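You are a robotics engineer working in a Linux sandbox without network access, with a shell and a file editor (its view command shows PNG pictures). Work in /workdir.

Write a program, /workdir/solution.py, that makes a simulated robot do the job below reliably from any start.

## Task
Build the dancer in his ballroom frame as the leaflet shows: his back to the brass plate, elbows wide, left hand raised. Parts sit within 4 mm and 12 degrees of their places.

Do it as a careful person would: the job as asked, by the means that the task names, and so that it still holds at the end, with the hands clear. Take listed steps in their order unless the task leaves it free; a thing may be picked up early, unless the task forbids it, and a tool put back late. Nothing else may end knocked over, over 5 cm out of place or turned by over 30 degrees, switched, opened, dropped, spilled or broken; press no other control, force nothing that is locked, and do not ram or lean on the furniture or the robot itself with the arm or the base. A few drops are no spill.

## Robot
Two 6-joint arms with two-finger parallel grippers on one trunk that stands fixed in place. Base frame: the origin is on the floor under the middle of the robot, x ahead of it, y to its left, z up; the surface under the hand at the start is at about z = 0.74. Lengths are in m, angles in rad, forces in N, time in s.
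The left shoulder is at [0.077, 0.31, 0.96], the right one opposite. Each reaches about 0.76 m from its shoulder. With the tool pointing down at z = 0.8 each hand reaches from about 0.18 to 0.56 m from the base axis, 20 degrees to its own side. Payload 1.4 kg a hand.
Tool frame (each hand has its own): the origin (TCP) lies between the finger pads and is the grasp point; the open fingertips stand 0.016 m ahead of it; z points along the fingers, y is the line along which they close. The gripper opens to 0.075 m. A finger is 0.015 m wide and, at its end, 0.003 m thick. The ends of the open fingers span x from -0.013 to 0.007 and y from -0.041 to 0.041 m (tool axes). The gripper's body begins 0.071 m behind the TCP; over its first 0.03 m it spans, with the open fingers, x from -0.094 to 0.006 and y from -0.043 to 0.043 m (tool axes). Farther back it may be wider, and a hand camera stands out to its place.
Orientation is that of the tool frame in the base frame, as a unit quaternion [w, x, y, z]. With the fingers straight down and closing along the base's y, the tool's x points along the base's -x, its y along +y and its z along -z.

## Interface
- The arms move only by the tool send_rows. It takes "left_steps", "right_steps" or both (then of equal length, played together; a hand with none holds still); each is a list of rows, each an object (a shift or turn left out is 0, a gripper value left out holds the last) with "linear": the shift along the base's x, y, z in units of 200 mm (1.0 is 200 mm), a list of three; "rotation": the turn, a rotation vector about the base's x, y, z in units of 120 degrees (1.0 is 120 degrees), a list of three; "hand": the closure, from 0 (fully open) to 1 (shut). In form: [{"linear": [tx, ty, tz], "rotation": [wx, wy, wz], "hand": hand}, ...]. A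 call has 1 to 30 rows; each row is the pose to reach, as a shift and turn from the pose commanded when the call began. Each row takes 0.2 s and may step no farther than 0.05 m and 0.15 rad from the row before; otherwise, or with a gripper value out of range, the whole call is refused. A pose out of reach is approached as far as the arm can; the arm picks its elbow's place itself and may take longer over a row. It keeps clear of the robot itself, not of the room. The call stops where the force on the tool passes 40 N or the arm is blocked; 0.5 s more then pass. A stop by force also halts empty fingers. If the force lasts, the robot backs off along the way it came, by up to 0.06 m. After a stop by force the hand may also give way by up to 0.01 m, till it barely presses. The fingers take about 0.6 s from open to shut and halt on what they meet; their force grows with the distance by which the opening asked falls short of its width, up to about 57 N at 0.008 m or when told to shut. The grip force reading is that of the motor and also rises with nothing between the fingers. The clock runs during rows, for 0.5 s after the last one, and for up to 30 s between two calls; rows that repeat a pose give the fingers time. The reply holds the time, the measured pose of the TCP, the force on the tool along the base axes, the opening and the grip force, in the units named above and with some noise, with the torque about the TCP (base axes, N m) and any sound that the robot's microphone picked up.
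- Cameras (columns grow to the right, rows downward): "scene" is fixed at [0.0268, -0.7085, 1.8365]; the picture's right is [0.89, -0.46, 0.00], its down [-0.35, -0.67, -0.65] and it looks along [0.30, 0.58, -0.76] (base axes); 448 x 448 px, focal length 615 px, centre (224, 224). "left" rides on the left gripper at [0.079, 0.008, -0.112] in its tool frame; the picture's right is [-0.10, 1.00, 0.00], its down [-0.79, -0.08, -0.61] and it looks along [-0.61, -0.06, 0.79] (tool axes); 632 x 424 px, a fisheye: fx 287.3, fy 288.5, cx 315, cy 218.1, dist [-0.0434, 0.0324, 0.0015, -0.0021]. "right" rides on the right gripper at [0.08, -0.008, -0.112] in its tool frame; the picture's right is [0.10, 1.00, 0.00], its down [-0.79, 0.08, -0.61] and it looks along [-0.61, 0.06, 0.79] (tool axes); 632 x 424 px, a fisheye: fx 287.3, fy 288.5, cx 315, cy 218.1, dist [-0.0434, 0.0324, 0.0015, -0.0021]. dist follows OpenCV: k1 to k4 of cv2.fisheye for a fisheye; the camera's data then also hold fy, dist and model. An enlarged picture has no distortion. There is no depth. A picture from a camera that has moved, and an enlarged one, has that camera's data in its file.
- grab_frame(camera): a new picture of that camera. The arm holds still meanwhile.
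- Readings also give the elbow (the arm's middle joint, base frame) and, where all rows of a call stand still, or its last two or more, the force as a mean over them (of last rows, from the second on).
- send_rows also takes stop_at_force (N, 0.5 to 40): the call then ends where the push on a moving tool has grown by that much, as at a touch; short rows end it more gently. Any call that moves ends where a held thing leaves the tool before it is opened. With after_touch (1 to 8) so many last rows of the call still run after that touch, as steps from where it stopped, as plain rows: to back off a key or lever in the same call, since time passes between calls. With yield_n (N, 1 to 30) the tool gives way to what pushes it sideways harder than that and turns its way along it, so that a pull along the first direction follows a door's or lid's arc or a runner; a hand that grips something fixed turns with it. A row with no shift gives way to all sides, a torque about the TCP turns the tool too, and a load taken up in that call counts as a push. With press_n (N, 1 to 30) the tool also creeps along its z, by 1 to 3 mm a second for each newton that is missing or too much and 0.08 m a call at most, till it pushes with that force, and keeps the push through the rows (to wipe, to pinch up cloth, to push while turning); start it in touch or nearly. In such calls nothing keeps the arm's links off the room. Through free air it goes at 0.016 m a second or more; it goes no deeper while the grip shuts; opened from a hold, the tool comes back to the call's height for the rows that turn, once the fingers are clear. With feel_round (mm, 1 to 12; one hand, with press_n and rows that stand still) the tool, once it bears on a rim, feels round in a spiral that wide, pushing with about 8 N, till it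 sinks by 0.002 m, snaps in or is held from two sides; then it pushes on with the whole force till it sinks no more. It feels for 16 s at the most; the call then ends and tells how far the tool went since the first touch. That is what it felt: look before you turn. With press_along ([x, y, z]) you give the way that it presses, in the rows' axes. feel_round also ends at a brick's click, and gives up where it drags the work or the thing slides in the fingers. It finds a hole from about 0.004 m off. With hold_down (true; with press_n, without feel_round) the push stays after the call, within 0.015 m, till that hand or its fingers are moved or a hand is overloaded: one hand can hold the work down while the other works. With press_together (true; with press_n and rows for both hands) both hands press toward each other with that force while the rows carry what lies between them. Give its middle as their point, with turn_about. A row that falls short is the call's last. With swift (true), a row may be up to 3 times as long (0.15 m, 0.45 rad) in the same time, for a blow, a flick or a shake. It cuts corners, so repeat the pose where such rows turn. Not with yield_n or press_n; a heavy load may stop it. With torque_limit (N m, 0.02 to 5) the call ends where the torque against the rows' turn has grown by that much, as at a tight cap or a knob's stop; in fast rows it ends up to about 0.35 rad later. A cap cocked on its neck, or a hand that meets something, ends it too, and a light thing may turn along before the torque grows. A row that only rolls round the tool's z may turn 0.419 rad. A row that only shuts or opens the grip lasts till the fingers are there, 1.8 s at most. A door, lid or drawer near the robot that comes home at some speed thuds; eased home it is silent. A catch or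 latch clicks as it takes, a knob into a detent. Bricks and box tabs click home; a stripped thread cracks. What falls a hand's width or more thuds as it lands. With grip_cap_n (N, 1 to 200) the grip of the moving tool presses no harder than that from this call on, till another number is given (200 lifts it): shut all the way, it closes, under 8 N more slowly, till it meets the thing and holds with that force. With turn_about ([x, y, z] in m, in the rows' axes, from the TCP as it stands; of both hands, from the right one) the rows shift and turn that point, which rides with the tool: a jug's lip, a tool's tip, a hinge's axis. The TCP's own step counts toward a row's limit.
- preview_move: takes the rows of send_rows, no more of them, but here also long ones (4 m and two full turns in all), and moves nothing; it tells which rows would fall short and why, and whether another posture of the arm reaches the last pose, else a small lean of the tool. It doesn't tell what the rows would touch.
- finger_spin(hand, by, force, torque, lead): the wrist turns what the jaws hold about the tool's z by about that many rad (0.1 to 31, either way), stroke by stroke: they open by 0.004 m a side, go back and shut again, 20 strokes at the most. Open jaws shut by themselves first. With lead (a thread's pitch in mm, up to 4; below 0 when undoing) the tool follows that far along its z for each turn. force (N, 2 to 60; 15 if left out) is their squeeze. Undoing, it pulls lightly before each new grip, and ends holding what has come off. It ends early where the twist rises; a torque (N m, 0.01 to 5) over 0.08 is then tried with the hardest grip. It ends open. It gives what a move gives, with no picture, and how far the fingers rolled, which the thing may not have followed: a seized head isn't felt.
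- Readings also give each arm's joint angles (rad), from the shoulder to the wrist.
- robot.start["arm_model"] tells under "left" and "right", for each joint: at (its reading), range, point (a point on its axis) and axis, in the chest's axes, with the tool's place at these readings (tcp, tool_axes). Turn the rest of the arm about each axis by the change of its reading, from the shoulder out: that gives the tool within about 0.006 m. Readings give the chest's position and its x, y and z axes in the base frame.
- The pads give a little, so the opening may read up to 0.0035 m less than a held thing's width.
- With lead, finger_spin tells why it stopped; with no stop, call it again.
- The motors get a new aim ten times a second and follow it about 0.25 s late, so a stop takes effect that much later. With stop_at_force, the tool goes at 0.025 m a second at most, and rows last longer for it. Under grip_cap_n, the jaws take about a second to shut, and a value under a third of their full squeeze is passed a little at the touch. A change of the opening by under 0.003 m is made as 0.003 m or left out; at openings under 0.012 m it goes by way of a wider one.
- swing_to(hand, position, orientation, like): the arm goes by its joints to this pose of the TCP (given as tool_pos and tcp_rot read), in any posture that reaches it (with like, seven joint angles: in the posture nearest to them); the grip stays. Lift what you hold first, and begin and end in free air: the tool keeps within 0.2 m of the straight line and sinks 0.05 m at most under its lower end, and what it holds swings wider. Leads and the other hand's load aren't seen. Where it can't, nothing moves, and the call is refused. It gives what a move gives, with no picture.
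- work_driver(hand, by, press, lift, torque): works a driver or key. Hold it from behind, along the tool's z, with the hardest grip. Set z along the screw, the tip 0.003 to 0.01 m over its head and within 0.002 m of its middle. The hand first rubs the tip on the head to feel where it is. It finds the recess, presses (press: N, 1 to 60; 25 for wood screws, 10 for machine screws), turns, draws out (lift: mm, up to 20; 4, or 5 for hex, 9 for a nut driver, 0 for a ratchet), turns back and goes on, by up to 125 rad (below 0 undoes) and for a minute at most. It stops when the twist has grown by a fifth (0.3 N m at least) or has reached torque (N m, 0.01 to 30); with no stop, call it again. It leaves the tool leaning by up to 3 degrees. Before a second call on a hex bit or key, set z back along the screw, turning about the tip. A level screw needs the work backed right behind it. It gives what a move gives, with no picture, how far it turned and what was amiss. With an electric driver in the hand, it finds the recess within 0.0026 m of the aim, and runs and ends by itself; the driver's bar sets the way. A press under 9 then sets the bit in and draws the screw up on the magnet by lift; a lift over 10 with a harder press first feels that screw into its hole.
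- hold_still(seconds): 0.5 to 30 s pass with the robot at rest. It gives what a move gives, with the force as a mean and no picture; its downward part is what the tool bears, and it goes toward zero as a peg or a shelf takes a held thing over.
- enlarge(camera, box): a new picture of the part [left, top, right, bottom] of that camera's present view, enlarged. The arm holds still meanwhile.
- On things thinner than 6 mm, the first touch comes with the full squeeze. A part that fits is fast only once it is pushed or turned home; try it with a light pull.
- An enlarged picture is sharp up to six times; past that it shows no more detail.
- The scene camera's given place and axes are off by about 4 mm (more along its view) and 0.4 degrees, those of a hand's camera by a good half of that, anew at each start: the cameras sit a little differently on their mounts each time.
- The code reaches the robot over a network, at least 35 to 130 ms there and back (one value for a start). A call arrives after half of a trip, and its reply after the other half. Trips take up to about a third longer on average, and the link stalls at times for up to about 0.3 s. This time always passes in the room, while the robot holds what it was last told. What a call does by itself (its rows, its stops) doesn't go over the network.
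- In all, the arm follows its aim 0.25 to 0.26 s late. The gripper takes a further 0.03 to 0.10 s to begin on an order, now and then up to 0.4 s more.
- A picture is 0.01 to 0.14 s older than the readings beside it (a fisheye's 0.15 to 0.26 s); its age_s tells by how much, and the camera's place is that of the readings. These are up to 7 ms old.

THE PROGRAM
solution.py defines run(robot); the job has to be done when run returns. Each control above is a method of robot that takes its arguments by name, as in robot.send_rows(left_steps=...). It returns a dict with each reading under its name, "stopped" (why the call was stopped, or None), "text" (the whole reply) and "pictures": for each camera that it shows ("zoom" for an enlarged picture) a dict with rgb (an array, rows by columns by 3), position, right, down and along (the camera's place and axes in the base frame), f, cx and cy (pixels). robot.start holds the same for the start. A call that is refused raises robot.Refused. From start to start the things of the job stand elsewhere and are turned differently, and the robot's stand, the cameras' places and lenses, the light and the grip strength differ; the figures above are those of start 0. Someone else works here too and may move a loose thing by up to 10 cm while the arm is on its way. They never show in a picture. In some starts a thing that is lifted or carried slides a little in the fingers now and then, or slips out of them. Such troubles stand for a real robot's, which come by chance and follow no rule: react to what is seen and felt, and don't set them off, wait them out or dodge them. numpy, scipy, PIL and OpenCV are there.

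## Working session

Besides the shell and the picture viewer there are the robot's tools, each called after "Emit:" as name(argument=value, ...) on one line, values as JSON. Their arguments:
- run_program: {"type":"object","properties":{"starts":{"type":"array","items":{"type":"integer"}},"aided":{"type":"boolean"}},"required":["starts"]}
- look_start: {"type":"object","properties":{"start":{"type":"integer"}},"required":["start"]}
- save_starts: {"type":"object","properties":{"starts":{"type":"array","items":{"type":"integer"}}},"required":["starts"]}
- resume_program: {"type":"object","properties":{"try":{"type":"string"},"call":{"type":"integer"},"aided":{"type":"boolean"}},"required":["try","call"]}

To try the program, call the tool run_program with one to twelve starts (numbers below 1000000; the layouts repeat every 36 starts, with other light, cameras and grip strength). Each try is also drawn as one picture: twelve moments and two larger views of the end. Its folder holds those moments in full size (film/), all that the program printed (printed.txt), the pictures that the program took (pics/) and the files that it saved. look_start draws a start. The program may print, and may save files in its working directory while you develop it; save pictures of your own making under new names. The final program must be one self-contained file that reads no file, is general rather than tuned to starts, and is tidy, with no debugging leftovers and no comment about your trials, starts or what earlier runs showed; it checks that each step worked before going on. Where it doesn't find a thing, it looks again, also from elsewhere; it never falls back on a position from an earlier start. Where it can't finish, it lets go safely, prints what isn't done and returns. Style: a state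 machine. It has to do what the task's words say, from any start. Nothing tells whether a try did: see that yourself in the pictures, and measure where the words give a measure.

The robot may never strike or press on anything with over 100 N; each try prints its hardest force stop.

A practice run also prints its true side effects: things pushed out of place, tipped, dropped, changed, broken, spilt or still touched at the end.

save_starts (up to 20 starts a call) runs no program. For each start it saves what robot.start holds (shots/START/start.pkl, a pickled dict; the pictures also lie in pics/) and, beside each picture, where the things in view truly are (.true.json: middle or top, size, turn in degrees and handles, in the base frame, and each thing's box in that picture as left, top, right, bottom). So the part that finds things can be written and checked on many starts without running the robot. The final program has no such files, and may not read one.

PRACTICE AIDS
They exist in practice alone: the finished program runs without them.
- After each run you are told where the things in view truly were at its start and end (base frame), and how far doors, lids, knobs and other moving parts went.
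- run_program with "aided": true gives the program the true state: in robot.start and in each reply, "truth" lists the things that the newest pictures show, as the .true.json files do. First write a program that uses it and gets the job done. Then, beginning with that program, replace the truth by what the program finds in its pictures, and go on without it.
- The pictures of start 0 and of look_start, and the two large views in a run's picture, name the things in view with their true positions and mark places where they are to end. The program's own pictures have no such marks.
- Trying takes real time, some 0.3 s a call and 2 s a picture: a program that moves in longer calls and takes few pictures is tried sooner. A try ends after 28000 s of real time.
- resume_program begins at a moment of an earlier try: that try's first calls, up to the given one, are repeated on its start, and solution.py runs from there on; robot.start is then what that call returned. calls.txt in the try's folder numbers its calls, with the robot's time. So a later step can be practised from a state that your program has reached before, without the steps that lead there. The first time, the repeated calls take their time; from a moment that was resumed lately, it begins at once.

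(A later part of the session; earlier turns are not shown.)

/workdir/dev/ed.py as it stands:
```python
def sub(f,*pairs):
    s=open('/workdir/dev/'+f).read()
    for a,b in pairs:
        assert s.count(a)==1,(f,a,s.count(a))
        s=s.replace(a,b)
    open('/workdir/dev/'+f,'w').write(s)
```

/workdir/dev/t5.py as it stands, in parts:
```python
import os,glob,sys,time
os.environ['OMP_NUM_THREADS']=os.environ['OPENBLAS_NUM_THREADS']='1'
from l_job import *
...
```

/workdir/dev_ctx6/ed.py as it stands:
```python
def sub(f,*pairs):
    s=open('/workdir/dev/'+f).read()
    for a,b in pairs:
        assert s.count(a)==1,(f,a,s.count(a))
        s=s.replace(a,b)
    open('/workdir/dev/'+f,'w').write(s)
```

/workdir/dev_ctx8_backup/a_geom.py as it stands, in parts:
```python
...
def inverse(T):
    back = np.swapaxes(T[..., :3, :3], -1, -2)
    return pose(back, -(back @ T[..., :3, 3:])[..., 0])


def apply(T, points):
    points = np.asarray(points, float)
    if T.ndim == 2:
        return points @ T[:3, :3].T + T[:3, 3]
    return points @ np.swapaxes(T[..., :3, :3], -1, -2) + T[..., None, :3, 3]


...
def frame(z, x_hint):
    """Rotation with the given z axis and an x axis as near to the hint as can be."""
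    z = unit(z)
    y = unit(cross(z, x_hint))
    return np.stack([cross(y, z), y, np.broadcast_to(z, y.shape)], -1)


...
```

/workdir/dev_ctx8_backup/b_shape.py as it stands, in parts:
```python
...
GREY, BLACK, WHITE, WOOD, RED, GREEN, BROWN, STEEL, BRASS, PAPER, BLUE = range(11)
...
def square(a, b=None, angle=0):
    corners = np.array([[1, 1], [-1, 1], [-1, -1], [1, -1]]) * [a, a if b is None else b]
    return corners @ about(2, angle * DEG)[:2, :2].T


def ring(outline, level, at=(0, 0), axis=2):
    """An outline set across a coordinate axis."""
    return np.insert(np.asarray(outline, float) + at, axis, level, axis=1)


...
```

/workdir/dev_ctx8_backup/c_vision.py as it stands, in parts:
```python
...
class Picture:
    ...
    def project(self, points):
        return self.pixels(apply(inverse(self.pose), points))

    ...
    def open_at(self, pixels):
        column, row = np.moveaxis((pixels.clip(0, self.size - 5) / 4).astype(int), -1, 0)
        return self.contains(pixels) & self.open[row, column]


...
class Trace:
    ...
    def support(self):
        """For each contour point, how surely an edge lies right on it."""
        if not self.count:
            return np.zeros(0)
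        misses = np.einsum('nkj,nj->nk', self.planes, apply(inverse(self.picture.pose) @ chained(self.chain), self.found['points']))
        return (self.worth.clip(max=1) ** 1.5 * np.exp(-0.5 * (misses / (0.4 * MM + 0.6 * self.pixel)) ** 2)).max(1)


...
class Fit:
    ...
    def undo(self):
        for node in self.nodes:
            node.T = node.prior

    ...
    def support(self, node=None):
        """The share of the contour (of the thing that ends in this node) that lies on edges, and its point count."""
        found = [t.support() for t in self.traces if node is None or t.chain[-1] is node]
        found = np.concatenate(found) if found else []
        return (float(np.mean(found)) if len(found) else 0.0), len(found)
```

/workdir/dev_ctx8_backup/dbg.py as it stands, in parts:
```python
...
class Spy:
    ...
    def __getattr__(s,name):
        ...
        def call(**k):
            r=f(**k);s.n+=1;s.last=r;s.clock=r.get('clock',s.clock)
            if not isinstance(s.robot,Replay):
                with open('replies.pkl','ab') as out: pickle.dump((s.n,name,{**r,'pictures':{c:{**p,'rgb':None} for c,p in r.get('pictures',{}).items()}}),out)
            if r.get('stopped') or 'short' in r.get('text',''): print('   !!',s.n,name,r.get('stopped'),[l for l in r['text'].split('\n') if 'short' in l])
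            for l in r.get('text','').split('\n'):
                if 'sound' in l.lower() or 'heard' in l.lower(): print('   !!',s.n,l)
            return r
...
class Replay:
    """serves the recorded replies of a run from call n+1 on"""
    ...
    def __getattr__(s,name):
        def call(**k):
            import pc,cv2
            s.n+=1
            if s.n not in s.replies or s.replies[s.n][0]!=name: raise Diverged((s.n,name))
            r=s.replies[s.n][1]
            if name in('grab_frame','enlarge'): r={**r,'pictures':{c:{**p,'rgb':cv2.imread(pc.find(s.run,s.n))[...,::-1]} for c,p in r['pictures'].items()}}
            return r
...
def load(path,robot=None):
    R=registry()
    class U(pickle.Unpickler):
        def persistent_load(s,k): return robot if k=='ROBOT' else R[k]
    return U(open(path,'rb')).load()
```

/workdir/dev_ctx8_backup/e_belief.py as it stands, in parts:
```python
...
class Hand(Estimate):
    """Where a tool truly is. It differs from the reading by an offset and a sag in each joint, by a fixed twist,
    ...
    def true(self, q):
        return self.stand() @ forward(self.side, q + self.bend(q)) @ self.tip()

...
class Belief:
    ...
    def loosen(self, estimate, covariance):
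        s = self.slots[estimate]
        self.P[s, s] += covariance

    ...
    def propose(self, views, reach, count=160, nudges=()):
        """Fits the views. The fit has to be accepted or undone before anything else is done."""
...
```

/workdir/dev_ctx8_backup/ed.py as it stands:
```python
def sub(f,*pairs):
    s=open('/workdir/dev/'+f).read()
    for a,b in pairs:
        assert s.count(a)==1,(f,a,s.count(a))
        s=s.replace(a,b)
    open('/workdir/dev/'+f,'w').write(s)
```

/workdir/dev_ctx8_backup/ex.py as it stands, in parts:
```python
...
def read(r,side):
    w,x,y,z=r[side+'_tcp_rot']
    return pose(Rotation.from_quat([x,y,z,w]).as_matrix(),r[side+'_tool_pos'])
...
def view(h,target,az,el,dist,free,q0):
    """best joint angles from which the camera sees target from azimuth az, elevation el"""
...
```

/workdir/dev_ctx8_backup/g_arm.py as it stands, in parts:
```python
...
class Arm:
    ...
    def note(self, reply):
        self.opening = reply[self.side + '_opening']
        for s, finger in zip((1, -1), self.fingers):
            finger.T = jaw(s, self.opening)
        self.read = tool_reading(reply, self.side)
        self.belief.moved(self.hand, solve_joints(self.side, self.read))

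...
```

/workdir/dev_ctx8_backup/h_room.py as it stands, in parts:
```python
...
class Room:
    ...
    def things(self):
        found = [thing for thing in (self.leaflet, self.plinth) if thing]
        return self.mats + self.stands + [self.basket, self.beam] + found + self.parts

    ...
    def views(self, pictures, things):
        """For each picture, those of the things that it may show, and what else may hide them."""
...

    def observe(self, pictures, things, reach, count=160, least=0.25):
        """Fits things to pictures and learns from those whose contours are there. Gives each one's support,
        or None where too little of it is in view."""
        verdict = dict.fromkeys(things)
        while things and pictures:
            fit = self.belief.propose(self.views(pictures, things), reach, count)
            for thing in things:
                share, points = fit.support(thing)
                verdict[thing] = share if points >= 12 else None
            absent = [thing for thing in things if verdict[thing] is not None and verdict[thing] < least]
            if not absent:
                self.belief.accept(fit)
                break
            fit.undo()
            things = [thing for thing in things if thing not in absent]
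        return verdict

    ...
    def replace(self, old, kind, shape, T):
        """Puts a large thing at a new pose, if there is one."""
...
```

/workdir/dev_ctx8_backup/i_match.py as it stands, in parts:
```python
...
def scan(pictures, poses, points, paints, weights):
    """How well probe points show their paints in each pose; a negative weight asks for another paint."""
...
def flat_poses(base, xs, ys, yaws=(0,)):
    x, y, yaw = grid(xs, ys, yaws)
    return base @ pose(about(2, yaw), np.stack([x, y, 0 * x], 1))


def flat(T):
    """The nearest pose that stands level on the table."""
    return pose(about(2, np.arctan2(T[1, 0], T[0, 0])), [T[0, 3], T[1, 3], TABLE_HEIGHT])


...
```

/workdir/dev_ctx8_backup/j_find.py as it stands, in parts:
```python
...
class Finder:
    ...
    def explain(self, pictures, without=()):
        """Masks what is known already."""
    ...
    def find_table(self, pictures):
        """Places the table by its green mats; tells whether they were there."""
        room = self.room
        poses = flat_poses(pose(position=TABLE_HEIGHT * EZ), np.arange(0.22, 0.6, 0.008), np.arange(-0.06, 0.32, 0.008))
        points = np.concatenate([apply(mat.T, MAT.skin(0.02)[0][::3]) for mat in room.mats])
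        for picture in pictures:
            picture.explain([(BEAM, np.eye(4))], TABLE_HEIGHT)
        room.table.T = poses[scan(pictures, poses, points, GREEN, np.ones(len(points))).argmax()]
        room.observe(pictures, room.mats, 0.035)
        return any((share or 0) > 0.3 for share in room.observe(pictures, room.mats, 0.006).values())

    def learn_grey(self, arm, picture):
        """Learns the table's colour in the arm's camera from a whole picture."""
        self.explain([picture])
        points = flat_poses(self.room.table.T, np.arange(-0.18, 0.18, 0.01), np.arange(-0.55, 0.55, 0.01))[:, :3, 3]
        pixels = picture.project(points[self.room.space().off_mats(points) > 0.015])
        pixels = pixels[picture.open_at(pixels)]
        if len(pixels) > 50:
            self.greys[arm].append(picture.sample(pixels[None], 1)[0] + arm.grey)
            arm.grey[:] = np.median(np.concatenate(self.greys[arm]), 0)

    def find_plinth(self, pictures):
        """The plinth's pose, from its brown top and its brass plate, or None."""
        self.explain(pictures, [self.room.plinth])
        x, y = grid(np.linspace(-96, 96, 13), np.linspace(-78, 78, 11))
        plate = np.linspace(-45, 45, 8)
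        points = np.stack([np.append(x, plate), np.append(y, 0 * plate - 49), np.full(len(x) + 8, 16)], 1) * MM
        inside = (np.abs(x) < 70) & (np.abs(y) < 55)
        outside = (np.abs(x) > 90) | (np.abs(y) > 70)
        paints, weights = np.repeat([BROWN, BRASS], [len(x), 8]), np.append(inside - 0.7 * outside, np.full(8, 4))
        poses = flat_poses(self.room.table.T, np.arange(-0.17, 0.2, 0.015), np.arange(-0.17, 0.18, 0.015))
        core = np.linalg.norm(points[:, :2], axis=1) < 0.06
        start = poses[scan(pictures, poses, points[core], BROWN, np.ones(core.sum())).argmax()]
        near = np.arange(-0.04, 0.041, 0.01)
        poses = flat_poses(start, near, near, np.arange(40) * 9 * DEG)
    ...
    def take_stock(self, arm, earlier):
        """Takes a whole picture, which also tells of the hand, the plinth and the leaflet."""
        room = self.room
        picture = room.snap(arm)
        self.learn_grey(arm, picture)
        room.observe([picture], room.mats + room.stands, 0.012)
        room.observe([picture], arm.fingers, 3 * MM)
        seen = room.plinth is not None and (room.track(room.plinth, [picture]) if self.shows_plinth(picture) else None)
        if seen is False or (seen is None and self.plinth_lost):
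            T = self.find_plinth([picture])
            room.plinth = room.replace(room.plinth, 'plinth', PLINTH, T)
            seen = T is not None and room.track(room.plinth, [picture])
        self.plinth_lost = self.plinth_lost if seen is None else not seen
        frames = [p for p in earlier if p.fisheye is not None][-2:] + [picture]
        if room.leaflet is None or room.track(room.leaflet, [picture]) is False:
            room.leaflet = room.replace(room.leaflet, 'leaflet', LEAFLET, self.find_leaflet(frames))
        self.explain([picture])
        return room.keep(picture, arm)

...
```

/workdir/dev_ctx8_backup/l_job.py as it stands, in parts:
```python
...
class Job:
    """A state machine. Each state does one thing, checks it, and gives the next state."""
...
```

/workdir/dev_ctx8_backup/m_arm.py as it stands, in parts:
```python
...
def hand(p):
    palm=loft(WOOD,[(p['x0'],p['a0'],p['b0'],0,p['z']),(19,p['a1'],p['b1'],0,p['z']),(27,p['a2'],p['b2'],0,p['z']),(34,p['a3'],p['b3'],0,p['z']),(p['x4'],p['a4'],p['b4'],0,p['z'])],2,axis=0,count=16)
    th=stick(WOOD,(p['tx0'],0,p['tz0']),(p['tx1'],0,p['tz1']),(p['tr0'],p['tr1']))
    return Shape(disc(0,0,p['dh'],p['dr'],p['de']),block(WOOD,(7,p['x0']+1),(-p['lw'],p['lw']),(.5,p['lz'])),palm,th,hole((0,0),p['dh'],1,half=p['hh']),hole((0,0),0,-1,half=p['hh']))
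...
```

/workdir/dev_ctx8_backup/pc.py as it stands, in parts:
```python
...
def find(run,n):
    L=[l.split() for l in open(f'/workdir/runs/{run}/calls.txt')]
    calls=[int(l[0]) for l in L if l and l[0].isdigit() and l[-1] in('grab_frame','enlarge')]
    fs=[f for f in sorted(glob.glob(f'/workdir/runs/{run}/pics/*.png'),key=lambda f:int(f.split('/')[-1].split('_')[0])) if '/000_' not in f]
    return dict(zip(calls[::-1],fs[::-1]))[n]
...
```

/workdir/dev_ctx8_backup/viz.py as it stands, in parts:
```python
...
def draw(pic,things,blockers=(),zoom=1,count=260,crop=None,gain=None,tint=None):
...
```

View /workdir/pics/t.png

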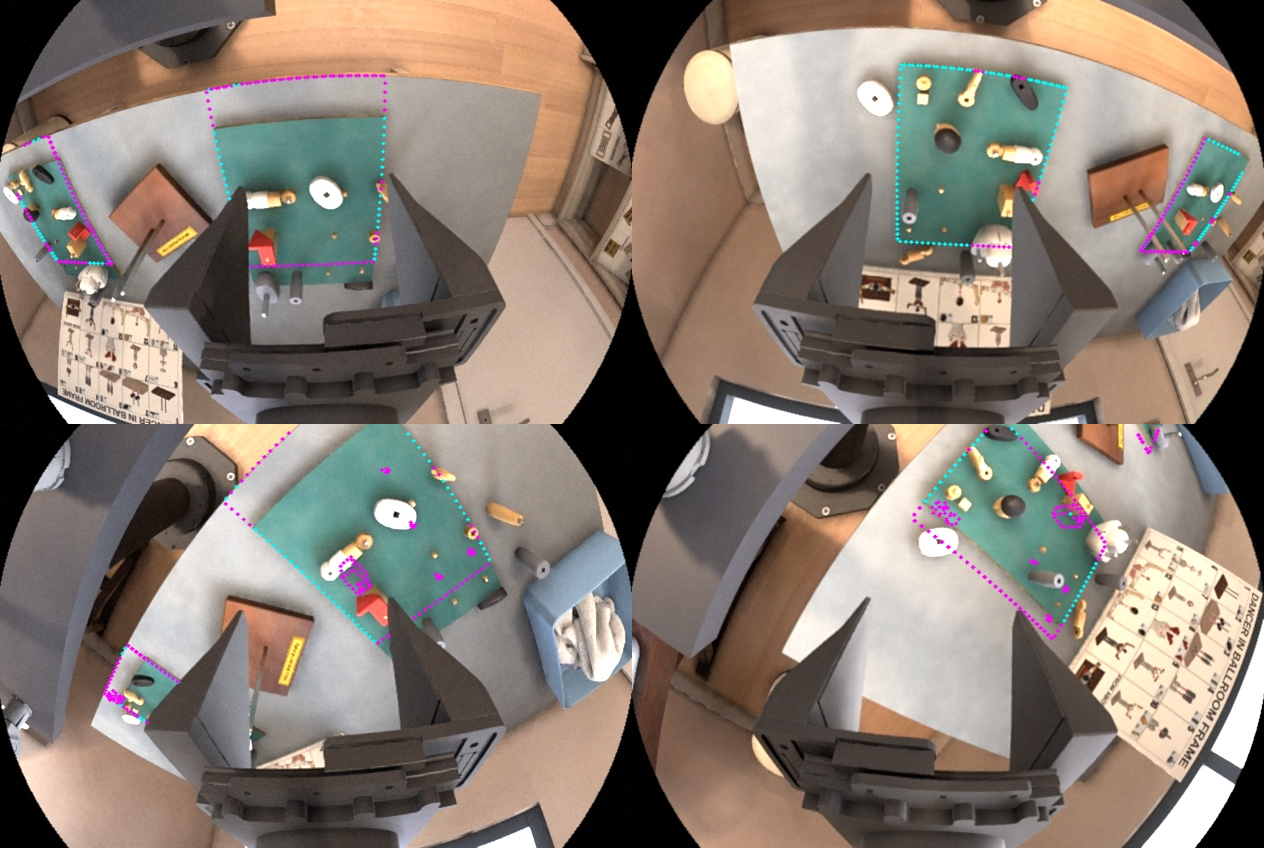

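```bash
cd /workdir/dev; cat > /tmp/e1.py <<'EOF'
from ed import sub
sub('h_room.py',
('''    def observe(self, pictures, things, reach, count=160, least=0.25):
        """Fits things to pictures and learns from those whose contours are there. Gives each one's support,
        or None where too little of it is in view."""''','''    def observe(self, pictures, things, reach, count=160, least=0.25, nudges=()):
        """Fits things to pictures and learns from those whose contours are there. Gives each one's support,
        or None where too little of it is in view. nudges: estimates, with poses for the fit to begin from."""'''),
('self.belief.propose(self.views(pictures, things), reach, count)','self.belief.propose(self.views(pictures, things), reach, count, nudges)'))
sub('j_find.py',
('''        room.table.T = poses[scan(pictures, poses, points, GREEN, np.ones(len(points))).argmax()]
        room.observe(pictures, room.mats, 0.035)
        return any((share or 0) > 0.3 for share in room.observe(pictures, room.mats, 0.006).values())
''','''        room.table.T = poses[scan(pictures, poses, points, GREEN, np.ones(len(points))).argmax()]
        return self.anchor(room.arms, pictures) > 0.3

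    def anchor(self, arms, pictures):
        """Fits the mats, and with them the hands, to whole pictures; gives the best support. Where the green
        plainly lies elsewhere than it should, the hand is doubted, and the fit begins from there."""
        room, nudges = self.room, []
        rims = [ring(np.concatenate([np.linspace(a, b, 9, endpoint=False) for a, b in zip(corners, np.roll(corners, 1, 0))]), MAT_HEIGHT)
                for corners in (square(*MAT_HALF + more) for more in (-40 * MM, -20 * MM, -6 * MM, 6 * MM, 20 * MM))]
        points = np.concatenate([apply(mat.pose, np.concatenate(rims)) for mat in room.mats])
        weights = np.tile(np.repeat([1, 1, 1, -1, -1], len(rims[0])), 2)
        steps = np.arange(-10, 11) * 7 * MM
        self.explain(pictures)
        for arm, picture in zip(arms, pictures):
            foot = flat(picture.pose)
            moves = flat_poses(foot, steps, steps, np.arange(-3, 4) * 0.035) @ inverse(foot)
            shift, angle = gap(moves @ foot, foot)
            seen = picture.open_at(picture.project(apply(moves, points))).sum(1)
            scores = scan([picture], moves, points, GREEN, weights) / (seen + 40) - 0.3 * shift - 0.1 * angle
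            gain = scores.max() - scores[(shift < 8 * MM) & (angle < 0.04)].max()
            print('   anchor',arm.side,'%.3f gain %.3f'%(scores.max(),gain),'shift %.0f yaw %.2f'%(shift[scores.argmax()]*1000,angle[scores.argmax()])) #DBG
            if gain > 0.03:
                room.belief.loosen(arm.hand, np.diag(Hand.SPREAD ** 2) / 4)
                nudges.append((arm.hand, inverse(moves[scores.argmax()]) @ arm.hand.T))
        verdict = room.observe(pictures, room.mats + room.stands, 0.015, nudges=nudges)
        return max(verdict[mat] or 0 for mat in room.mats)
'''),
('''        room.observe([picture], room.mats + room.stands, 0.012)
''','''        self.anchor([arm], [picture])
'''))
EOF
python /tmp/e1.py 2>&1 || PYTHONPATH=. python /tmp/e1.py
cat > t21.py <<'EOF'
"""replays the whole pictures of a run (any planning), prints mat support"""
import os
os.environ['OMP_NUM_THREADS']=os.environ['OPENBLAS_NUM_THREADS']='1'
import sys,time,pickle
from l_job import *
import dbg,drive,viz,pc
np.set_printoptions(precision=1,suppress=True,linewidth=200)
def go(run,last,verbose):
    rp=dbg.Replay(run)
    if rp.start is None: rp.start=pickle.load(open('/workdir/shots/%s/start.pkl'%run.split('start')[1],'rb'))
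    J=Job(rp);R=J.room;F=J.finder;out=[]
    obs=R.observe
    def observe(pictures,things,*a,**k):
        v=obs(pictures,things,*a,**k)
        if things[0].kind=='mat':
            out.append('%d:'%n+'/'.join('%.0f'%(100*s) for t,s in v.items() if s is not None and t.kind=='mat')+('*' if k.get('nudges') else ''))
            for i,(p,th,bl) in enumerate(R.views(pictures,things) if verbose else []): cv2.imwrite(f'/tmp/s{n}_{i}.jpg',viz.draw(p,th,bl,count=150)[...,::-1])
        return v
    R.observe=observe;first=[]
    for n in sorted(rp.replies):
        name,r=rp.replies[n]
        if n>last: break
        if 'left_tool_pos' in r:
            for a in R.arms: a.note(r)
        if name=='grab_frame':
            side=next(iter(r['pictures']));arm=R.arms[side=='right']
            data={**r['pictures'][side],'rgb':cv2.imread(pc.find(run,n))[...,::-1]}
            arm.frame=lambda:arm.picture(data)
            if len(first)<2:
                first.append(arm.frame());R.observe(first[-1:],arm.fingers,3*MM)
                if len(first)==2: F.find_table(first)
            else: F.take_stock(arm,[])
    print(run,' '.join(out),flush=True)
v='-v' in sys.argv
for run in sys.argv[2:]:
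    if run!='-v':
        if not v:
            import builtins,j_find;j_find.print=lambda *a,**k:None
        go(run,int(sys.argv[1]),v)
EOF
timeout 550 python t21.py 100 030_start12 -v 2>&1 | tail -30
```

```text
Traceback (most recent call last):
  File "/tmp/e1.py", line 1, in <module>
    from ed import sub
ModuleNotFoundError: No module named 'ed'
   anchor left 0.189 gain 0.057 shift 44 yaw 0.04
   anchor right 0.161 gain 0.012 shift 29 yaw 0.00
   anchor left 0.332 gain 0.000 shift 7 yaw 0.00
   anchor left 0.280 gain 0.000 shift 0 yaw 0.00
   anchor left 0.298 gain 0.000 shift 0 yaw 0.00
   anchor left 0.325 gain 0.000 shift 0 yaw 0.00
   anchor left 0.292 gain 0.000 shift 0 yaw 0.00
   anchor left 0.266 gain 0.000 shift 0 yaw 0.00
   anchor left 0.275 gain 0.000 shift 0 yaw 0.00
   anchor left 0.335 gain 0.000 shift 0 yaw 0.00
   anchor left 0.259 gain 0.000 shift 0 yaw 0.00
   anchor left 0.289 gain 0.000 shift 0 yaw 0.00
   anchor left 0.285 gain 0.000 shift 0 yaw 0.00
   anchor left 0.330 gain 0.000 shift 0 yaw 0.00
   anchor right 0.207 gain 0.012 shift 10 yaw 0.03
   anchor right 0.242 gain 0.000 shift 0 yaw 0.00
   anchor right 0.185 gain 0.000 shift 7 yaw 0.00
   anchor right 0.185 gain 0.000 shift 7 yaw 0.03
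   anchor right 0.209 gain 0.000 shift 0 yaw 0.00
030_start12 2:63/48* 6:88/47 14:75/48 20:88 27:83 34:83 40:92/58 45:70 50:88 56:87/50 59:87/93 62:87/68 65:81 69:33/72 77:42/84 84:85 90:78 96:84/78
```

```bash
cd /workdir/dev; python -c "
import cv2,numpy as np
a=[cv2.imread(f'/tmp/s{n}.jpg') for n in ('2_0','2_1','6_0','69_0')]
cv2.imwrite('/workdir/pics/t.png',np.vstack([np.hstack(a[:2]),np.hstack(a[2:])]))"; python - <<'EOF'
import json,glob
for S in (12,0,1,2):
    for f in glob.glob(f'/workdir/shots/{S}/pics/*scene*.true.json'):
        print(S,[(t['name'],t['centre'],t['yaw']) for t in json.load(open(f))['things'] if 'mat' in t['name'] or 'stand' in t['name']])
EOF
```

```text
12 []
0 []
1 []
2 []
```

View /workdir/pics/t.png

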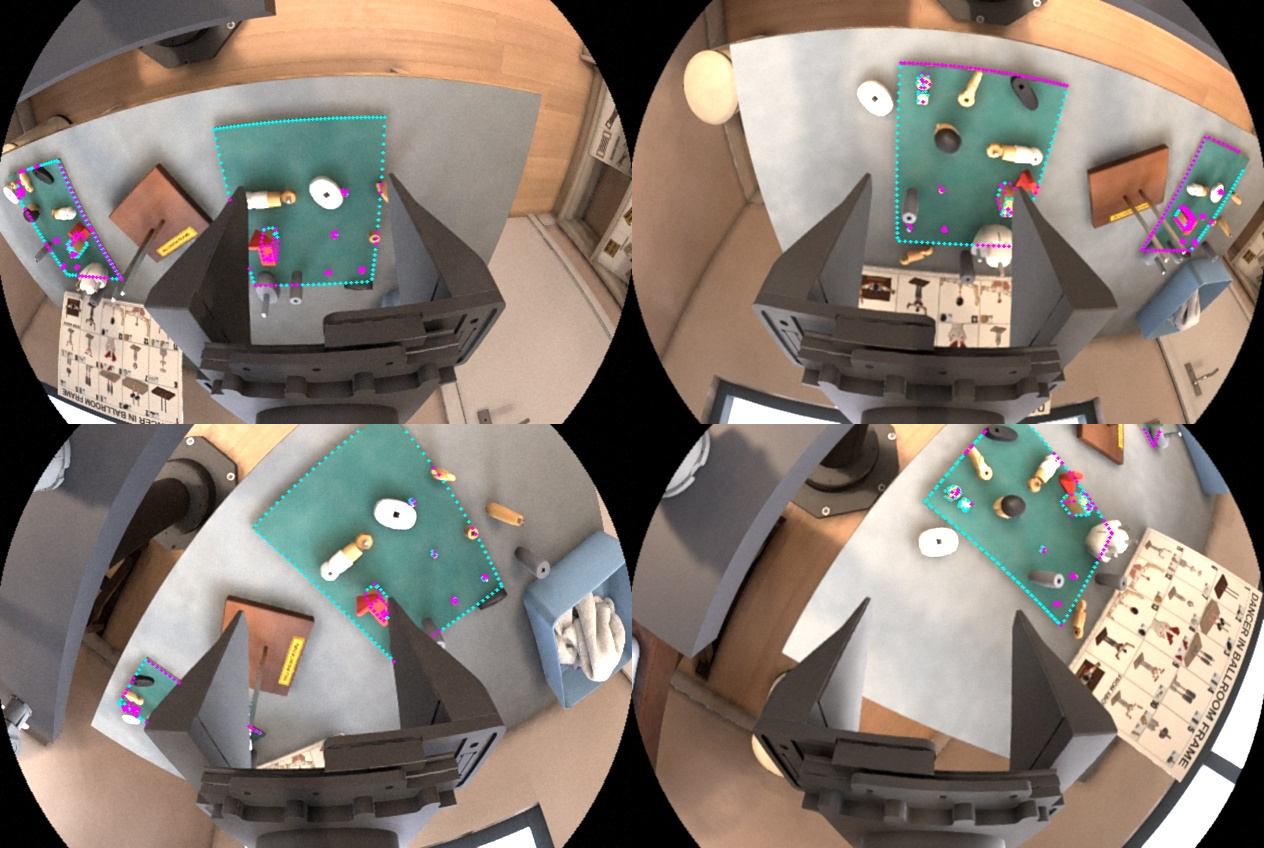

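```bash
cd /workdir/dev; export PYTHONPATH=/workdir/dev; python - <<'EOF'
from ed import sub
sub('j_find.py',
('''            gain = scores.max() - scores[(shift < 8 * MM) & (angle < 0.04)].max()
''','''            gain = (scores.max() - scores[(shift < 8 * MM) & (angle < 0.04)].max()) / max(scores.max(), 0.15)
'''),
('''            if gain > 0.03:
                room.belief.loosen(arm.hand, np.diag(Hand.SPREAD ** 2) / 4)
                nudges''','''            if gain > 0.05:
                room.belief.loosen(arm.hand, np.diag(Hand.SPREAD ** 2) * min(gain, 0.5) ** 2)
                nudges'''))
EOF
(timeout 560 python t21.py 400 030_start{12,1,10,14,2,4,7,9} > /tmp/a.txt 2>&1 &  timeout 560 python t21.py 400 029_start{0,10,13,4,5,7,8,9} > /tmp/b.txt 2>&1; wait); cat /tmp/a.txt /tmp/b.txt
```

```text
Traceback (most recent call last):
  File "/workdir/dev/t21.py", line 5, in <module>
    from l_job import *
  File "/workdir/dev/l_job.py", line 1, in <module>
    from k_plan import *
  File "/workdir/dev/k_plan.py", line 1, in <module>
    from j_find import *
  File "/workdir/dev/j_find.py", line 1, in <module>
    from i_match import *
  File "/workdir/dev/i_match.py", line 1, in <module>
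    from h_room import *
  File "/workdir/dev/h_room.py", line 1, in <module>
    from g_arm import *
  File "/workdir/dev/g_arm.py", line 1, in <module>
    from f_space import *
  File "/workdir/dev/f_space.py", line 1, in <module>
    from e_belief import *
  File "/workdir/dev/e_belief.py", line 1, in <module>
    from d_parts import *
  File "/workdir/dev/d_parts.py", line 1, in <module>
    from c_vision import *
  File "/workdir/dev/c_vision.py", line 1, in <module>
    from b_shape import *
  File "/workdir/dev/b_shape.py", line 1, in <module>
    from a_geom import *
  File "/workdir/dev/a_geom.py", line 4, in <module>
    import cv2
ModuleNotFoundError: No module named 'cv2'
Traceback (most recent call last):
  File "/workdir/dev/t21.py", line 5, in <module>
    from l_job import *
  File "/workdir/dev/l_job.py", line 1, in <module>
    from k_plan import *
  File "/workdir/dev/k_plan.py", line 1, in <module>
    from j_find import *
  File "/workdir/dev/j_find.py", line 1, in <module>
    from i_match import *
  File "/workdir/dev/i_match.py", line 1, in <module>
    from h_room import *
  File "/workdir/dev/h_room.py", line 1, in <module>
    from g_arm import *
  File "/workdir/dev/g_arm.py", line 1, in <module>
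    from f_space import *
  File "/workdir/dev/f_space.py", line 1, in <module>
    from e_belief import *
  File "/workdir/dev/e_belief.py", line 1, in <module>
    from d_parts import *
  File "/workdir/dev/d_parts.py", line 1, in <module>
    from c_vision import *
  File "/workdir/dev/c_vision.py", line 1, in <module>
    from b_shape import *
  File "/workdir/dev/b_shape.py", line 1, in <module>
    from a_geom import *
  File "/workdir/dev/a_geom.py", line 4, in <module>
    import cv2
ModuleNotFoundError: No module named 'cv2'
```

```bash
cd /workdir/dev; (timeout 560 python t21.py 300 030_start{12,1,10,14,2,4,7,9} > /tmp/a.txt 2>&1 &  timeout 560 python t21.py 300 029_start{0,10,13,4,5,7,8,9} > /tmp/b.txt 2>&1; wait); cat /tmp/a.txt /tmp/b.txt
```

```text
030_start12 2:66/62* 6:88/47 14:75/48 20:88 27:83 34:83 40:92/57 45:70 50:88 56:87/50 59:87/94 62:87/68 65:81 69:33/73 77:42/85 84:86 90:78 96:84/78 101:78 107:85 113:85 117:80 122:87 126:68* 129:9/70* 133:82 136:42/73 139:80 143:85 149:90 155:85 162:81 168:89 175:79 182:84 186:85 192:88 196:79 200:83 205:76/57 209:85 214:* 219:79/43 227:73 233:49/74 239:75 246:82* 252:78 257:81 263:65* 267:85 273:77/79 280:73 284:61 289:83* 292:43/76 296:87 300:89
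030_start1 2:74/72* 6:88/54 14:89 20:88 27:83 33:88 39:83 44:85 48:76 52:73/97 56:82 60:80 64:82/97 68:88 71:89 74:81 78:82 84:60/94* 88:63/86 95:90/84 100:65/82 108:84 113:80 118:81 121:73 125:71/80 129:52/80 133:84 136:81/84 139:82 142:78 147:81 152:31 169:96/62 172:57/88 205:94 209:33 226:96/91 230:62* 262:53 266:39/68 285:85 290:78
030_start10 2:70/60* 6:82/37 11:74/27 17:83/38 25:83/81 29:82/45 35:83 40:81 47:78/90 53:75 58:77/72 63:84 68:81 71:75/60 75:72/57 79:73 84:60 90:69 97:53/65 104:75 110:62 116:79 121:67 127:73 131:81/66 136:87 139:71 143:50/67 147:73 151:63 154:55/73 159:62/30* 164:74 180:58 186:53/66 214:62 218:29/65 233:49 237:57/66 264:73 268:55 285:100/55 289:51/70
030_start14 2:67/50* 6:90/39* 12:87 19:95 25:86/50 32:92 37:90/48 41:95 45:75/86 50:90/51 54:83/33 58:97/70 62:87/33 66:82/41 71:82/81 75:82 80:76 86:78 92:52/77 99:89 105:48/79 110:80 116:45/89 122:22/84 126:84 131:55/68 134:48/81 138:97 141:59/60 144:85/70 148:32/76 152:75/32 157:52 174:38 179:99/71 215:54/28 219:78 235:98/67 238:59/56 266:35/47 271:66 278:63/80 284:82 290:81 297:91
030_start2 2:47/59* 6:87/45 12:82/42 18:93 25:85 32:80 39:85/75 45:96 50:94 55:88 58:91 63:85/91 68:97 71:98 75:89 79:26/68 85:72 92:74/68 99:87 104:72 110:80 116:42/69 121:72/73 126:66/71 130:72 135:56/83 139:45/73 143:41/66* 146:78/78 150:51/71 155:81/36 159:16* 176:51 180:54/75 207:93 211:63 227:81/79 231:56 261:82 265:50 282:92/73 286:58
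030_start4 2:65/51 6:84/44 13:84 20:87 27:85 35:92 43:79/29 48:78 52:92 56:89/74 60:92 63:78/100 67:88/38 71:87/37 74:94 77:89 82:71 88:55* 94:68/54 101:80 107:39/57 114:59/72 120:64 126:95 130:62/52 134:72 139:69/50 143:52 146:91 150:78 153:69/60 157:65 162:50/43 178:42 184:59/61 214:66 218:85 235:91/70 239:58 268:57 272:61 287:43 290:40/48
030_start7 2:45/58* 6:81/40 12:78/42 18:82 25:87/85 31:81 38:92/65 43:78 49:89 54:88 57:99/79 61:83/75 65:85 68:81 72:75/83 76:71 81:47* 87:65/76* 94:73* 102:47/74 106:93 111:42/79 117:78 122:72/65 127:82 131:85 135:40/76 138:69 141:45/75 144:93 148:83 152:66/28* 170:46 176:60 205:49/19 208:72 224:91/81 228:83 256:69 260:69 277:65 282:93/74
030_start9 2:61/56* 6:78/45 12:74/41 18:75 25:76/88 31:79/42 36:72/40 42:78 48:74 52:70/67 56:84 60:81 63:72 67:78 71:70/69 75:80 79:67 85:73 93:75/65 99:71 105:34/70 111:80 117:80 122:78 126:47/78 131:70 135:98 139:68 143:66/63 146:70 150:61/65 154:71 158:38 176:89/68 181:50/57 211:74/21 216:67 233:88/71 237:59/79 270:27/66 275:65 291:52 296:89/70
Traceback (most recent call last):
  File "/workdir/dev/t21.py", line 39, in <module>
    go(run,int(sys.argv[1]),v)
    ~~^^^^^^^^^^^^^^^^^^^^^^^^
  File "/workdir/dev/t21.py", line 9, in go
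    rp=dbg.Replay(run)
  File "/workdir/dev/dbg.py", line 36, in __init__
    with open(f'/workdir/runs/{run}/replies.pkl','rb') as f:
         ~~~~^^^^^^^^^^^^^^^^^^^^^^^^^^^^^^^^^^^^^^^^^
FileNotFoundError: [Errno 2] No such file or directory: '/workdir/runs/029_start0/replies.pkl'
```

```bash
cd /workdir/dev; (timeout 560 python t21.py 300 030_start{12,2} -v > /tmp/a.txt 2>&1 &  timeout 560 python t21.py 160 030_start{7,4,10} -v > /tmp/b.txt 2>&1; wait); cat /tmp/a.txt /tmp/b.txt | awk '/anchor/ && $5>0.05 || /^030/ {print substr($0,1,60)}'
```

```text
   anchor left 0.189 gain 0.304 shift 44 yaw 0.04
   anchor right 0.161 gain 0.077 shift 29 yaw 0.00
   anchor right 0.106 gain 0.328 shift 58 yaw 0.00
   anchor right 0.148 gain 0.473 shift 30 yaw 0.00
   anchor left 0.108 gain 0.290 shift 29 yaw 0.00
   anchor right 0.154 gain 0.052 shift 45 yaw 0.00
   anchor right 0.164 gain 0.142 shift 47 yaw 0.00
   anchor right 0.164 gain 0.070 shift 53 yaw 0.00
030_start12 2:66/62* 6:88/47 14:75/48 20:88 27:83 34:83 40:9
   anchor right 0.161 gain 0.181 shift 22 yaw 0.00
   anchor right 0.215 gain 0.070 shift 16 yaw 0.10
   anchor right 0.185 gain 0.316 shift 73 yaw 0.00
030_start2 2:47/59* 6:87/45 12:82/42 18:93 25:85 32:80 39:85
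   anchor left 0.190 gain 0.500 shift 35 yaw 0.00
   anchor right 0.155 gain 0.282 shift 36 yaw 0.00
   anchor right 0.205 gain 0.154 shift 50 yaw 0.04
   anchor right 0.231 gain 0.428 shift 30 yaw 0.00
   anchor right 0.223 gain 0.176 shift 22 yaw 0.00
   anchor right 0.224 gain 0.123 shift 41 yaw 0.03
030_start7 2:45/58* 6:81/40 12:78/42 18:82 25:87/85 31:81 38
   anchor right 0.224 gain 0.070 shift 44 yaw 0.04
030_start4 2:65/51 6:84/44 13:84 20:87 27:85 35:92 43:79/29 
   anchor left 0.225 gain 0.165 shift 21 yaw 0.07
   anchor right 0.253 gain 0.216 shift 28 yaw 0.00
   anchor left 0.197 gain 0.125 shift 14 yaw 0.03
030_start10 2:70/60* 6:82/37 11:74/27 17:83/38 25:83/81 29:8
```

```bash
cd /workdir/dev; python - <<'EOF'
import re
from ed import sub
s=open('j_find.py').read()
a=s.index('        return self.anchor(room.arms, pictures) > 0.3');b=s.index('    def learn_grey')
s=s[:a]+'''        return min([self.anchor(arm, picture) for arm, picture in zip(room.arms, pictures)]) > 0.3

    def green_shift(self, picture):
        """The level move that takes the mats to where a picture shows their green."""
        rims = [ring(np.concatenate([np.linspace(a, b, 9, endpoint=False) for a, b in zip(corners, np.roll(corners, 1, 0))]), MAT_HEIGHT)
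                for corners in (square(*MAT_HALF + more) for more in np.array([-40, -20, -6, 6, 20]) * MM)]
        points = np.concatenate([apply(mat.pose, np.concatenate(rims)) for mat in self.room.mats])
        foot, steps = flat(picture.pose), np.arange(-10, 11) * 7 * MM
        moves = flat_poses(foot, steps, steps, np.arange(-3, 4) * 0.035) @ inverse(foot)
        shift, angle = gap(moves @ foot, foot)
        self.explain([picture])
        scores = scan([picture], moves, points, GREEN, np.tile(np.repeat([1, 1, 1, -1, -1], len(rims[0])), 2))
        seen = picture.open_at(picture.project(apply(moves, points))).sum(1)
        return moves[(scores / (seen + 40) - 0.3 * shift - 0.1 * angle).argmax()]

    def anchor(self, arm, picture):
        """Fits the mats, and with them the hand, to a whole picture; gives their support. Where they fit badly,
        the hand is doubted, and a fit that begins from where their green shows is tried too."""
        room, doubt = self.room, np.diag(Hand.SPREAD ** 2) / 8

        def support(nudges=()):
            fit = room.belief.propose(room.views([picture], room.mats), 0.015, nudges=nudges)
            share, count = fit.support()
            fit.undo()
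            return share * min(count / 80, 1)

        plain, nudges = support(), []
        if plain < 0.65:
            nudges = [(arm.hand, inverse(self.green_shift(picture)) @ arm.tool)]
            room.belief.loosen(arm.hand, doubt)
            print('   anchor',arm.side,'%.2f %.2f'%(plain,support(nudges)),(nudges[0][1]-arm.tool)[:2,3]*1000) #DBG
            if support(nudges) < max(plain + 0.1, 0.45):
                room.belief.loosen(arm.hand, -doubt)
                nudges = []
        verdict = room.observe([picture], room.mats + room.stands, 0.015, nudges=nudges)
        return max(verdict[mat] or 0 for mat in room.mats)

'''+s[b:]
s=s.replace('self.anchor([arm], [picture])','self.anchor(arm, picture)')
open('j_find.py','w').write(s)
EOF
(timeout 560 python t21.py 200 030_start{12,2,14,1} -v > /tmp/a.txt 2>&1 &  timeout 560 python t21.py 200 030_start{7,4,10,9} -v > /tmp/b.txt 2>&1; wait); cat /tmp/a.txt /tmp/b.txt | awk '/anchor/ && $4>$3+0.08 || !/anchor/ {print}'
```

```text
   anchor left 0.39 0.65 [-42.6  -8.8]
030_start12 2:81/49* 2:22/77 6:88/47 14:75/48 20:88 27:83 34:83 40:92/57 45:70 50:88 56:87/50 59:87/93 62:87/69 65:81 69:33/73 77:41/85 84:86 90:78 96:84/78 101:78 107:85 113:85 117:80 122:86 126:82 129:47/72 133:81 136:43/73 139:80 143:85 149:90 155:85 162:81 168:89 175:79 182:84 186:85 192:88 196:79 200:83
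   anchor right 0.37 0.55 [ -4.8 -21.6]
030_start2 2:83/48 2:8/72* 6:87/45 12:82/42 18:93 25:85 32:80 39:85/75 45:96 50:94 55:89 58:91 63:85/91 68:97 71:98 75:89 79:27/69 85:72 92:74/69 99:87 104:71 110:80 116:42/69 121:72/73 126:65/71 130:72 135:56/83 139:45/74 143:42/66 146:61/77 150:52/71 155:81/36 159:31 176:51 180:55/76
   anchor left 0.57 0.67 [7.2 2.3]
   anchor right 0.52 0.67 [ 7.6 -9.3]
030_start14 2:89/9 2:51/81* 6:90/38 12:87 19:95 25:86/50 32:93 37:90/48 41:95 45:75/86 50:91/51 54:83/33 58:97/72 62:87/33 66:83/42 71:82/81 75:82 80:76 86:78 92:51/77 99:89 105:48/79 110:80 116:45/89 122:19/84 126:84 131:55/69 134:48/81 138:97 141:59/60 144:85/70 148:32/76 152:75/32 157:52 174:38 179:98/71
   anchor right 0.50 0.66 [  1.1 -16.9]
030_start1 2:91/56 2:41/86* 6:88/50 14:88 20:87 27:83 33:88 39:83 44:85 48:76 52:72/90 56:82 60:79 64:81/94 68:88 71:89 74:82 78:82 84:60/89 88:62/81 95:90/82 100:64/79 108:84 113:80 118:81 121:73 125:71/78 129:52/80 133:84 136:81/81 139:82 142:78 147:81 152:31 169:96/61 172:57/87
   anchor left 0.05 0.62 [-26.   23.4]
030_start7 2:81/38* 2:7/82 6:80/40 12:78/41 18:83 25:87/85 31:82 38:92/63 43:78 49:89 54:88 57:99/79 61:83/75 65:85 68:81 72:75/83 76:71 81:75 87:65/78 94:80 102:49/74 106:94 111:43/79 117:79 122:72/67 127:84 131:85 135:40/76 138:86/69 141:49/75 144:93 148:83 152:65/27 170:46 176:60
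030_start4 2:81/42 2:50/64 6:84/44 13:84 20:87 27:85 35:92 43:79/29 48:78 52:92 56:89/74 60:92 63:78/100 67:88/38 71:87/37 74:94 77:89 82:71 88:65 94:67/56 101:80 107:39/57 114:59/71 120:63 126:96 130:63/52 134:73 139:69/49 143:53 146:91 150:78 153:69/61 157:65 162:50/43 178:42 184:59/62
   anchor right 0.43 0.63 [35.5 -3.6]
   anchor left 0.43 0.57 [13.3 -6.7]
030_start10 2:78/29 2:51/75* 6:81/29 11:75/18 17:83/28 25:84/57 29:81/35 35:83 40:81 47:78/69 53:75 58:77/52 63:84 68:81 71:74/40 75:73/49 79:74 84:59 90:69 97:49/66 104:76 110:62 116:79 121:66 127:73 131:60/58 136:87 139:71 143:40/45 147:74 151:62 154:38/70 159:61/28 164:67 180:57* 186:48/58
030_start9 2:82/42 2:31/69 6:78/43 12:73/40 18:75 25:73/78 31:85/34 36:74/24 42:79 48:75 52:73/55 56:84 60:81 63:73 67:79 71:74/72 75:80 79:15/66 85:73 93:59/58 99:71 105:27/70 111:80 117:79 122:79 126:42/77 131:70 135:98 139:67 143:59/59 146:70 150:53/63 154:71 158:35 176:91/49 181:43/52
```

```bash
cd /workdir; grep -h "found" runs/029*/log.txt runs/030*/log.txt -H | grep -v start12 | awk '{for(i=1;i<=NF;i++) if($i=="share"){ if($(i+1)<0.66 || $(i-1)>0) print}}' | cut -c6-120; python dev/sm.py 030 7 | cut -c1-220; grep -n "examine" runs/030_start7/log.txt | awk '{for(i=1;i<=NF;i++) if($i=="best" && $(i+1)<0.6) print}'
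```

```text
029_start0/log.txt:   found shoe attempt 1 share 0.88 [333.5   3.7 755.3]
029_start0/log.txt:   found raised forearm attempt 1 share 0.59 [453.9 462.5 779.8]
029_start10/log.txt:   found head attempt 1 share 0.60 [ 569.3 -232.2  762.5]
029_start10/log.txt:   found thigh attempt 1 share 0.82 [524.7 386.4 779.7]
029_start10/log.txt:   found neck ring attempt 1 share 0.84 [420.5 475.8 745. ]
029_start10/log.txt:   found raised forearm attempt 1 share 0.64 [372.  493.3 770. ]
029_start13/log.txt:   found shoe attempt 1 share 0.89 [387.2 283.4 755.3]
029_start13/log.txt:   found shin attempt 1 share 0.84 [ 651.7 -236.9  768. ]
029_start13/log.txt:   found neck ring attempt 1 share 0.99 [490.7 475.6 753.5]
029_start13/log.txt:   found head attempt 2 share 0.57 [ 485.3 -164.2  767.5]
029_start4/log.txt:   found shoe attempt 1 share 0.92 [620.3 453.2 755.1]
029_start4/log.txt:   found shoe attempt 1 share 0.89 [349.8  11.6 754.7]
029_start4/log.txt:   found neck ring attempt 1 share 0.92 [460.4 455.3 753.1]
029_start4/log.txt:   found upper arm attempt 3 share 0.48 [ 846.3 -306.8  786.9]
029_start5/log.txt:   found chest attempt 0 share 0.65 [528.1 -15.7 796.9]
029_start5/log.txt:   found level hand attempt 1 share 0.74 [ 319.8 -156.8  766. ]
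029_start7/log.txt:   found shin attempt 1 share 0.84 [540.6 370.5 778.6]
029_start7/log.txt:   found neck ring attempt 1 share 0.94 [387.5 453.3 749.7]
029_start8/log.txt:   found shin attempt 1 share 0.90 [291.  -64.1 777.7]
029_start9/log.txt:   found neck ring attempt 1 share 0.93 [471.9 432.3 753.8]
030_start1/log.txt:   found raised hand attempt 1 share 0.80 [417.3 361.1 767.9]
030_start10/log.txt:   found shoe attempt 1 share 0.88 [291.7 -90.5 755.6]
030_start10/log.txt:   found head attempt 1 share 0.62 [ 569.3 -232.5  760.3]
030_start10/log.txt:   found neck ring attempt 1 share 0.77 [422.3 475.4 745.3]
030_start14/log.txt:   found shin attempt 1 share 0.80 [ 343.1 -190.7  777.6]
030_start14/log.txt:   found neck ring attempt 1 share 0.92 [557.5 530.3 745.2]
030_start2/log.txt:   found head attempt 1 share 0.61 [ 382.4 -143.7  767.3]
030_start2/log.txt:   found thigh attempt 1 share 0.77 [ 319.9 -229.1  753.6]
030_start2/log.txt:   found shin attempt 1 share 0.84 [ 506.3 -144.6  776.9]
030_start2/log.txt:   found shoe attempt 3 share 0.74 [314.8   9.  755.9]
030_start4/log.txt:   found shoe attempt 1 share 0.91 [349.8  11.1 755.1]
030_start4/log.txt:   found shin attempt 1 share 0.85 [646.6 -61.  767.7]
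030_start7/log.txt:   found head attempt 0 share 0.65 [ 322.1 -196.3  767.3]
030_start7/log.txt:   found shoe attempt 1 share 0.81 [ 318.2 -107.7  754.8]
030_start7/log.txt:   found shin attempt 1 share 0.84 [540.6 370.7 778.6]
030_start9/log.txt:   found neck ring attempt 1 share 0.93 [471.3 432.9 753.6]
030_start9/log.txt:   found thigh attempt 1 share 0.73 [ 461.5 -224.7  780.1]
== 030_start7
  pelvis           @ 144/ 481s Ls0 >C0r2 f2  OK(dz-0.7 z148.8 yaw0)
  lower waist ring @ 200/ 724s Ls2 >C1r13  OK(dz-0.1 z178.7 yaw1)
  upper waist ring @ 251/ 875s Ra6 offer@272 Ls3 >C0r9  OK(dz-0.2 z189.5 yaw-0)
  chest            @ 330/1085s Rs0 >C0r2  OK(dz-0.5 z200.0 yaw0)
  left scapula     @ 397/1347s Ls2 >C2r8  OK(dz0.1 z242.8 yaw-0)
  right scapula    @ 450/1568s Rs3 >C1r8  OK(dz0.1 z243.2 yaw0)
  left upper arm   @ 505/1812s Ls1 {521 send_rows stopped in row 7 (left hand): the force on the tool p} «the force on the tool passed its limit at 40 N (the readings are from » recover@521 Ls1 «the part is not to be see
  right upper arm  @ 640/2249s Ls2 >C0r7 f7  OK(dz0.2 z250.9 yaw0)
  raised forearm   @ 702/2451s Ls0 >C0r2 «the part or its peg is not where it should be» f2 recover@750 >C0r2  OK(dz-0.4 z259.1 yaw-0)
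  level forearm    @ 794/2761s Ra7 offer@825 Ls4 Ra8 Ls5 Ra8 offer@936 Lt8 put_down@965 Rs2  END real=3547 cpu=187 mem=341
234:   examine 2 upper arm 0.43/11 0.43/14 0.24/-51 0.34/-13 0.19/-65 0.44/11 21 best 0.43 moved [ 1.   0.7  0.7 13.6 20.6  1.3]
238:   examine 2 upper arm 0.24/-29 0.24/-26 0.17/-61 0.40/5 0.15/-71 0.29/-12 21 best 0.40 moved [    1.4    -0.9    18.5 -3051.2  -236.8    14.4]
253:   examine 2 upper arm 0.37/-15 0.33/-21 0.19/-54 0.38/-20 0.14/-58 0.31/-22 21 best 0.37 moved [ 0.  -0.   0.6 27.4  2.8  2. ]
```

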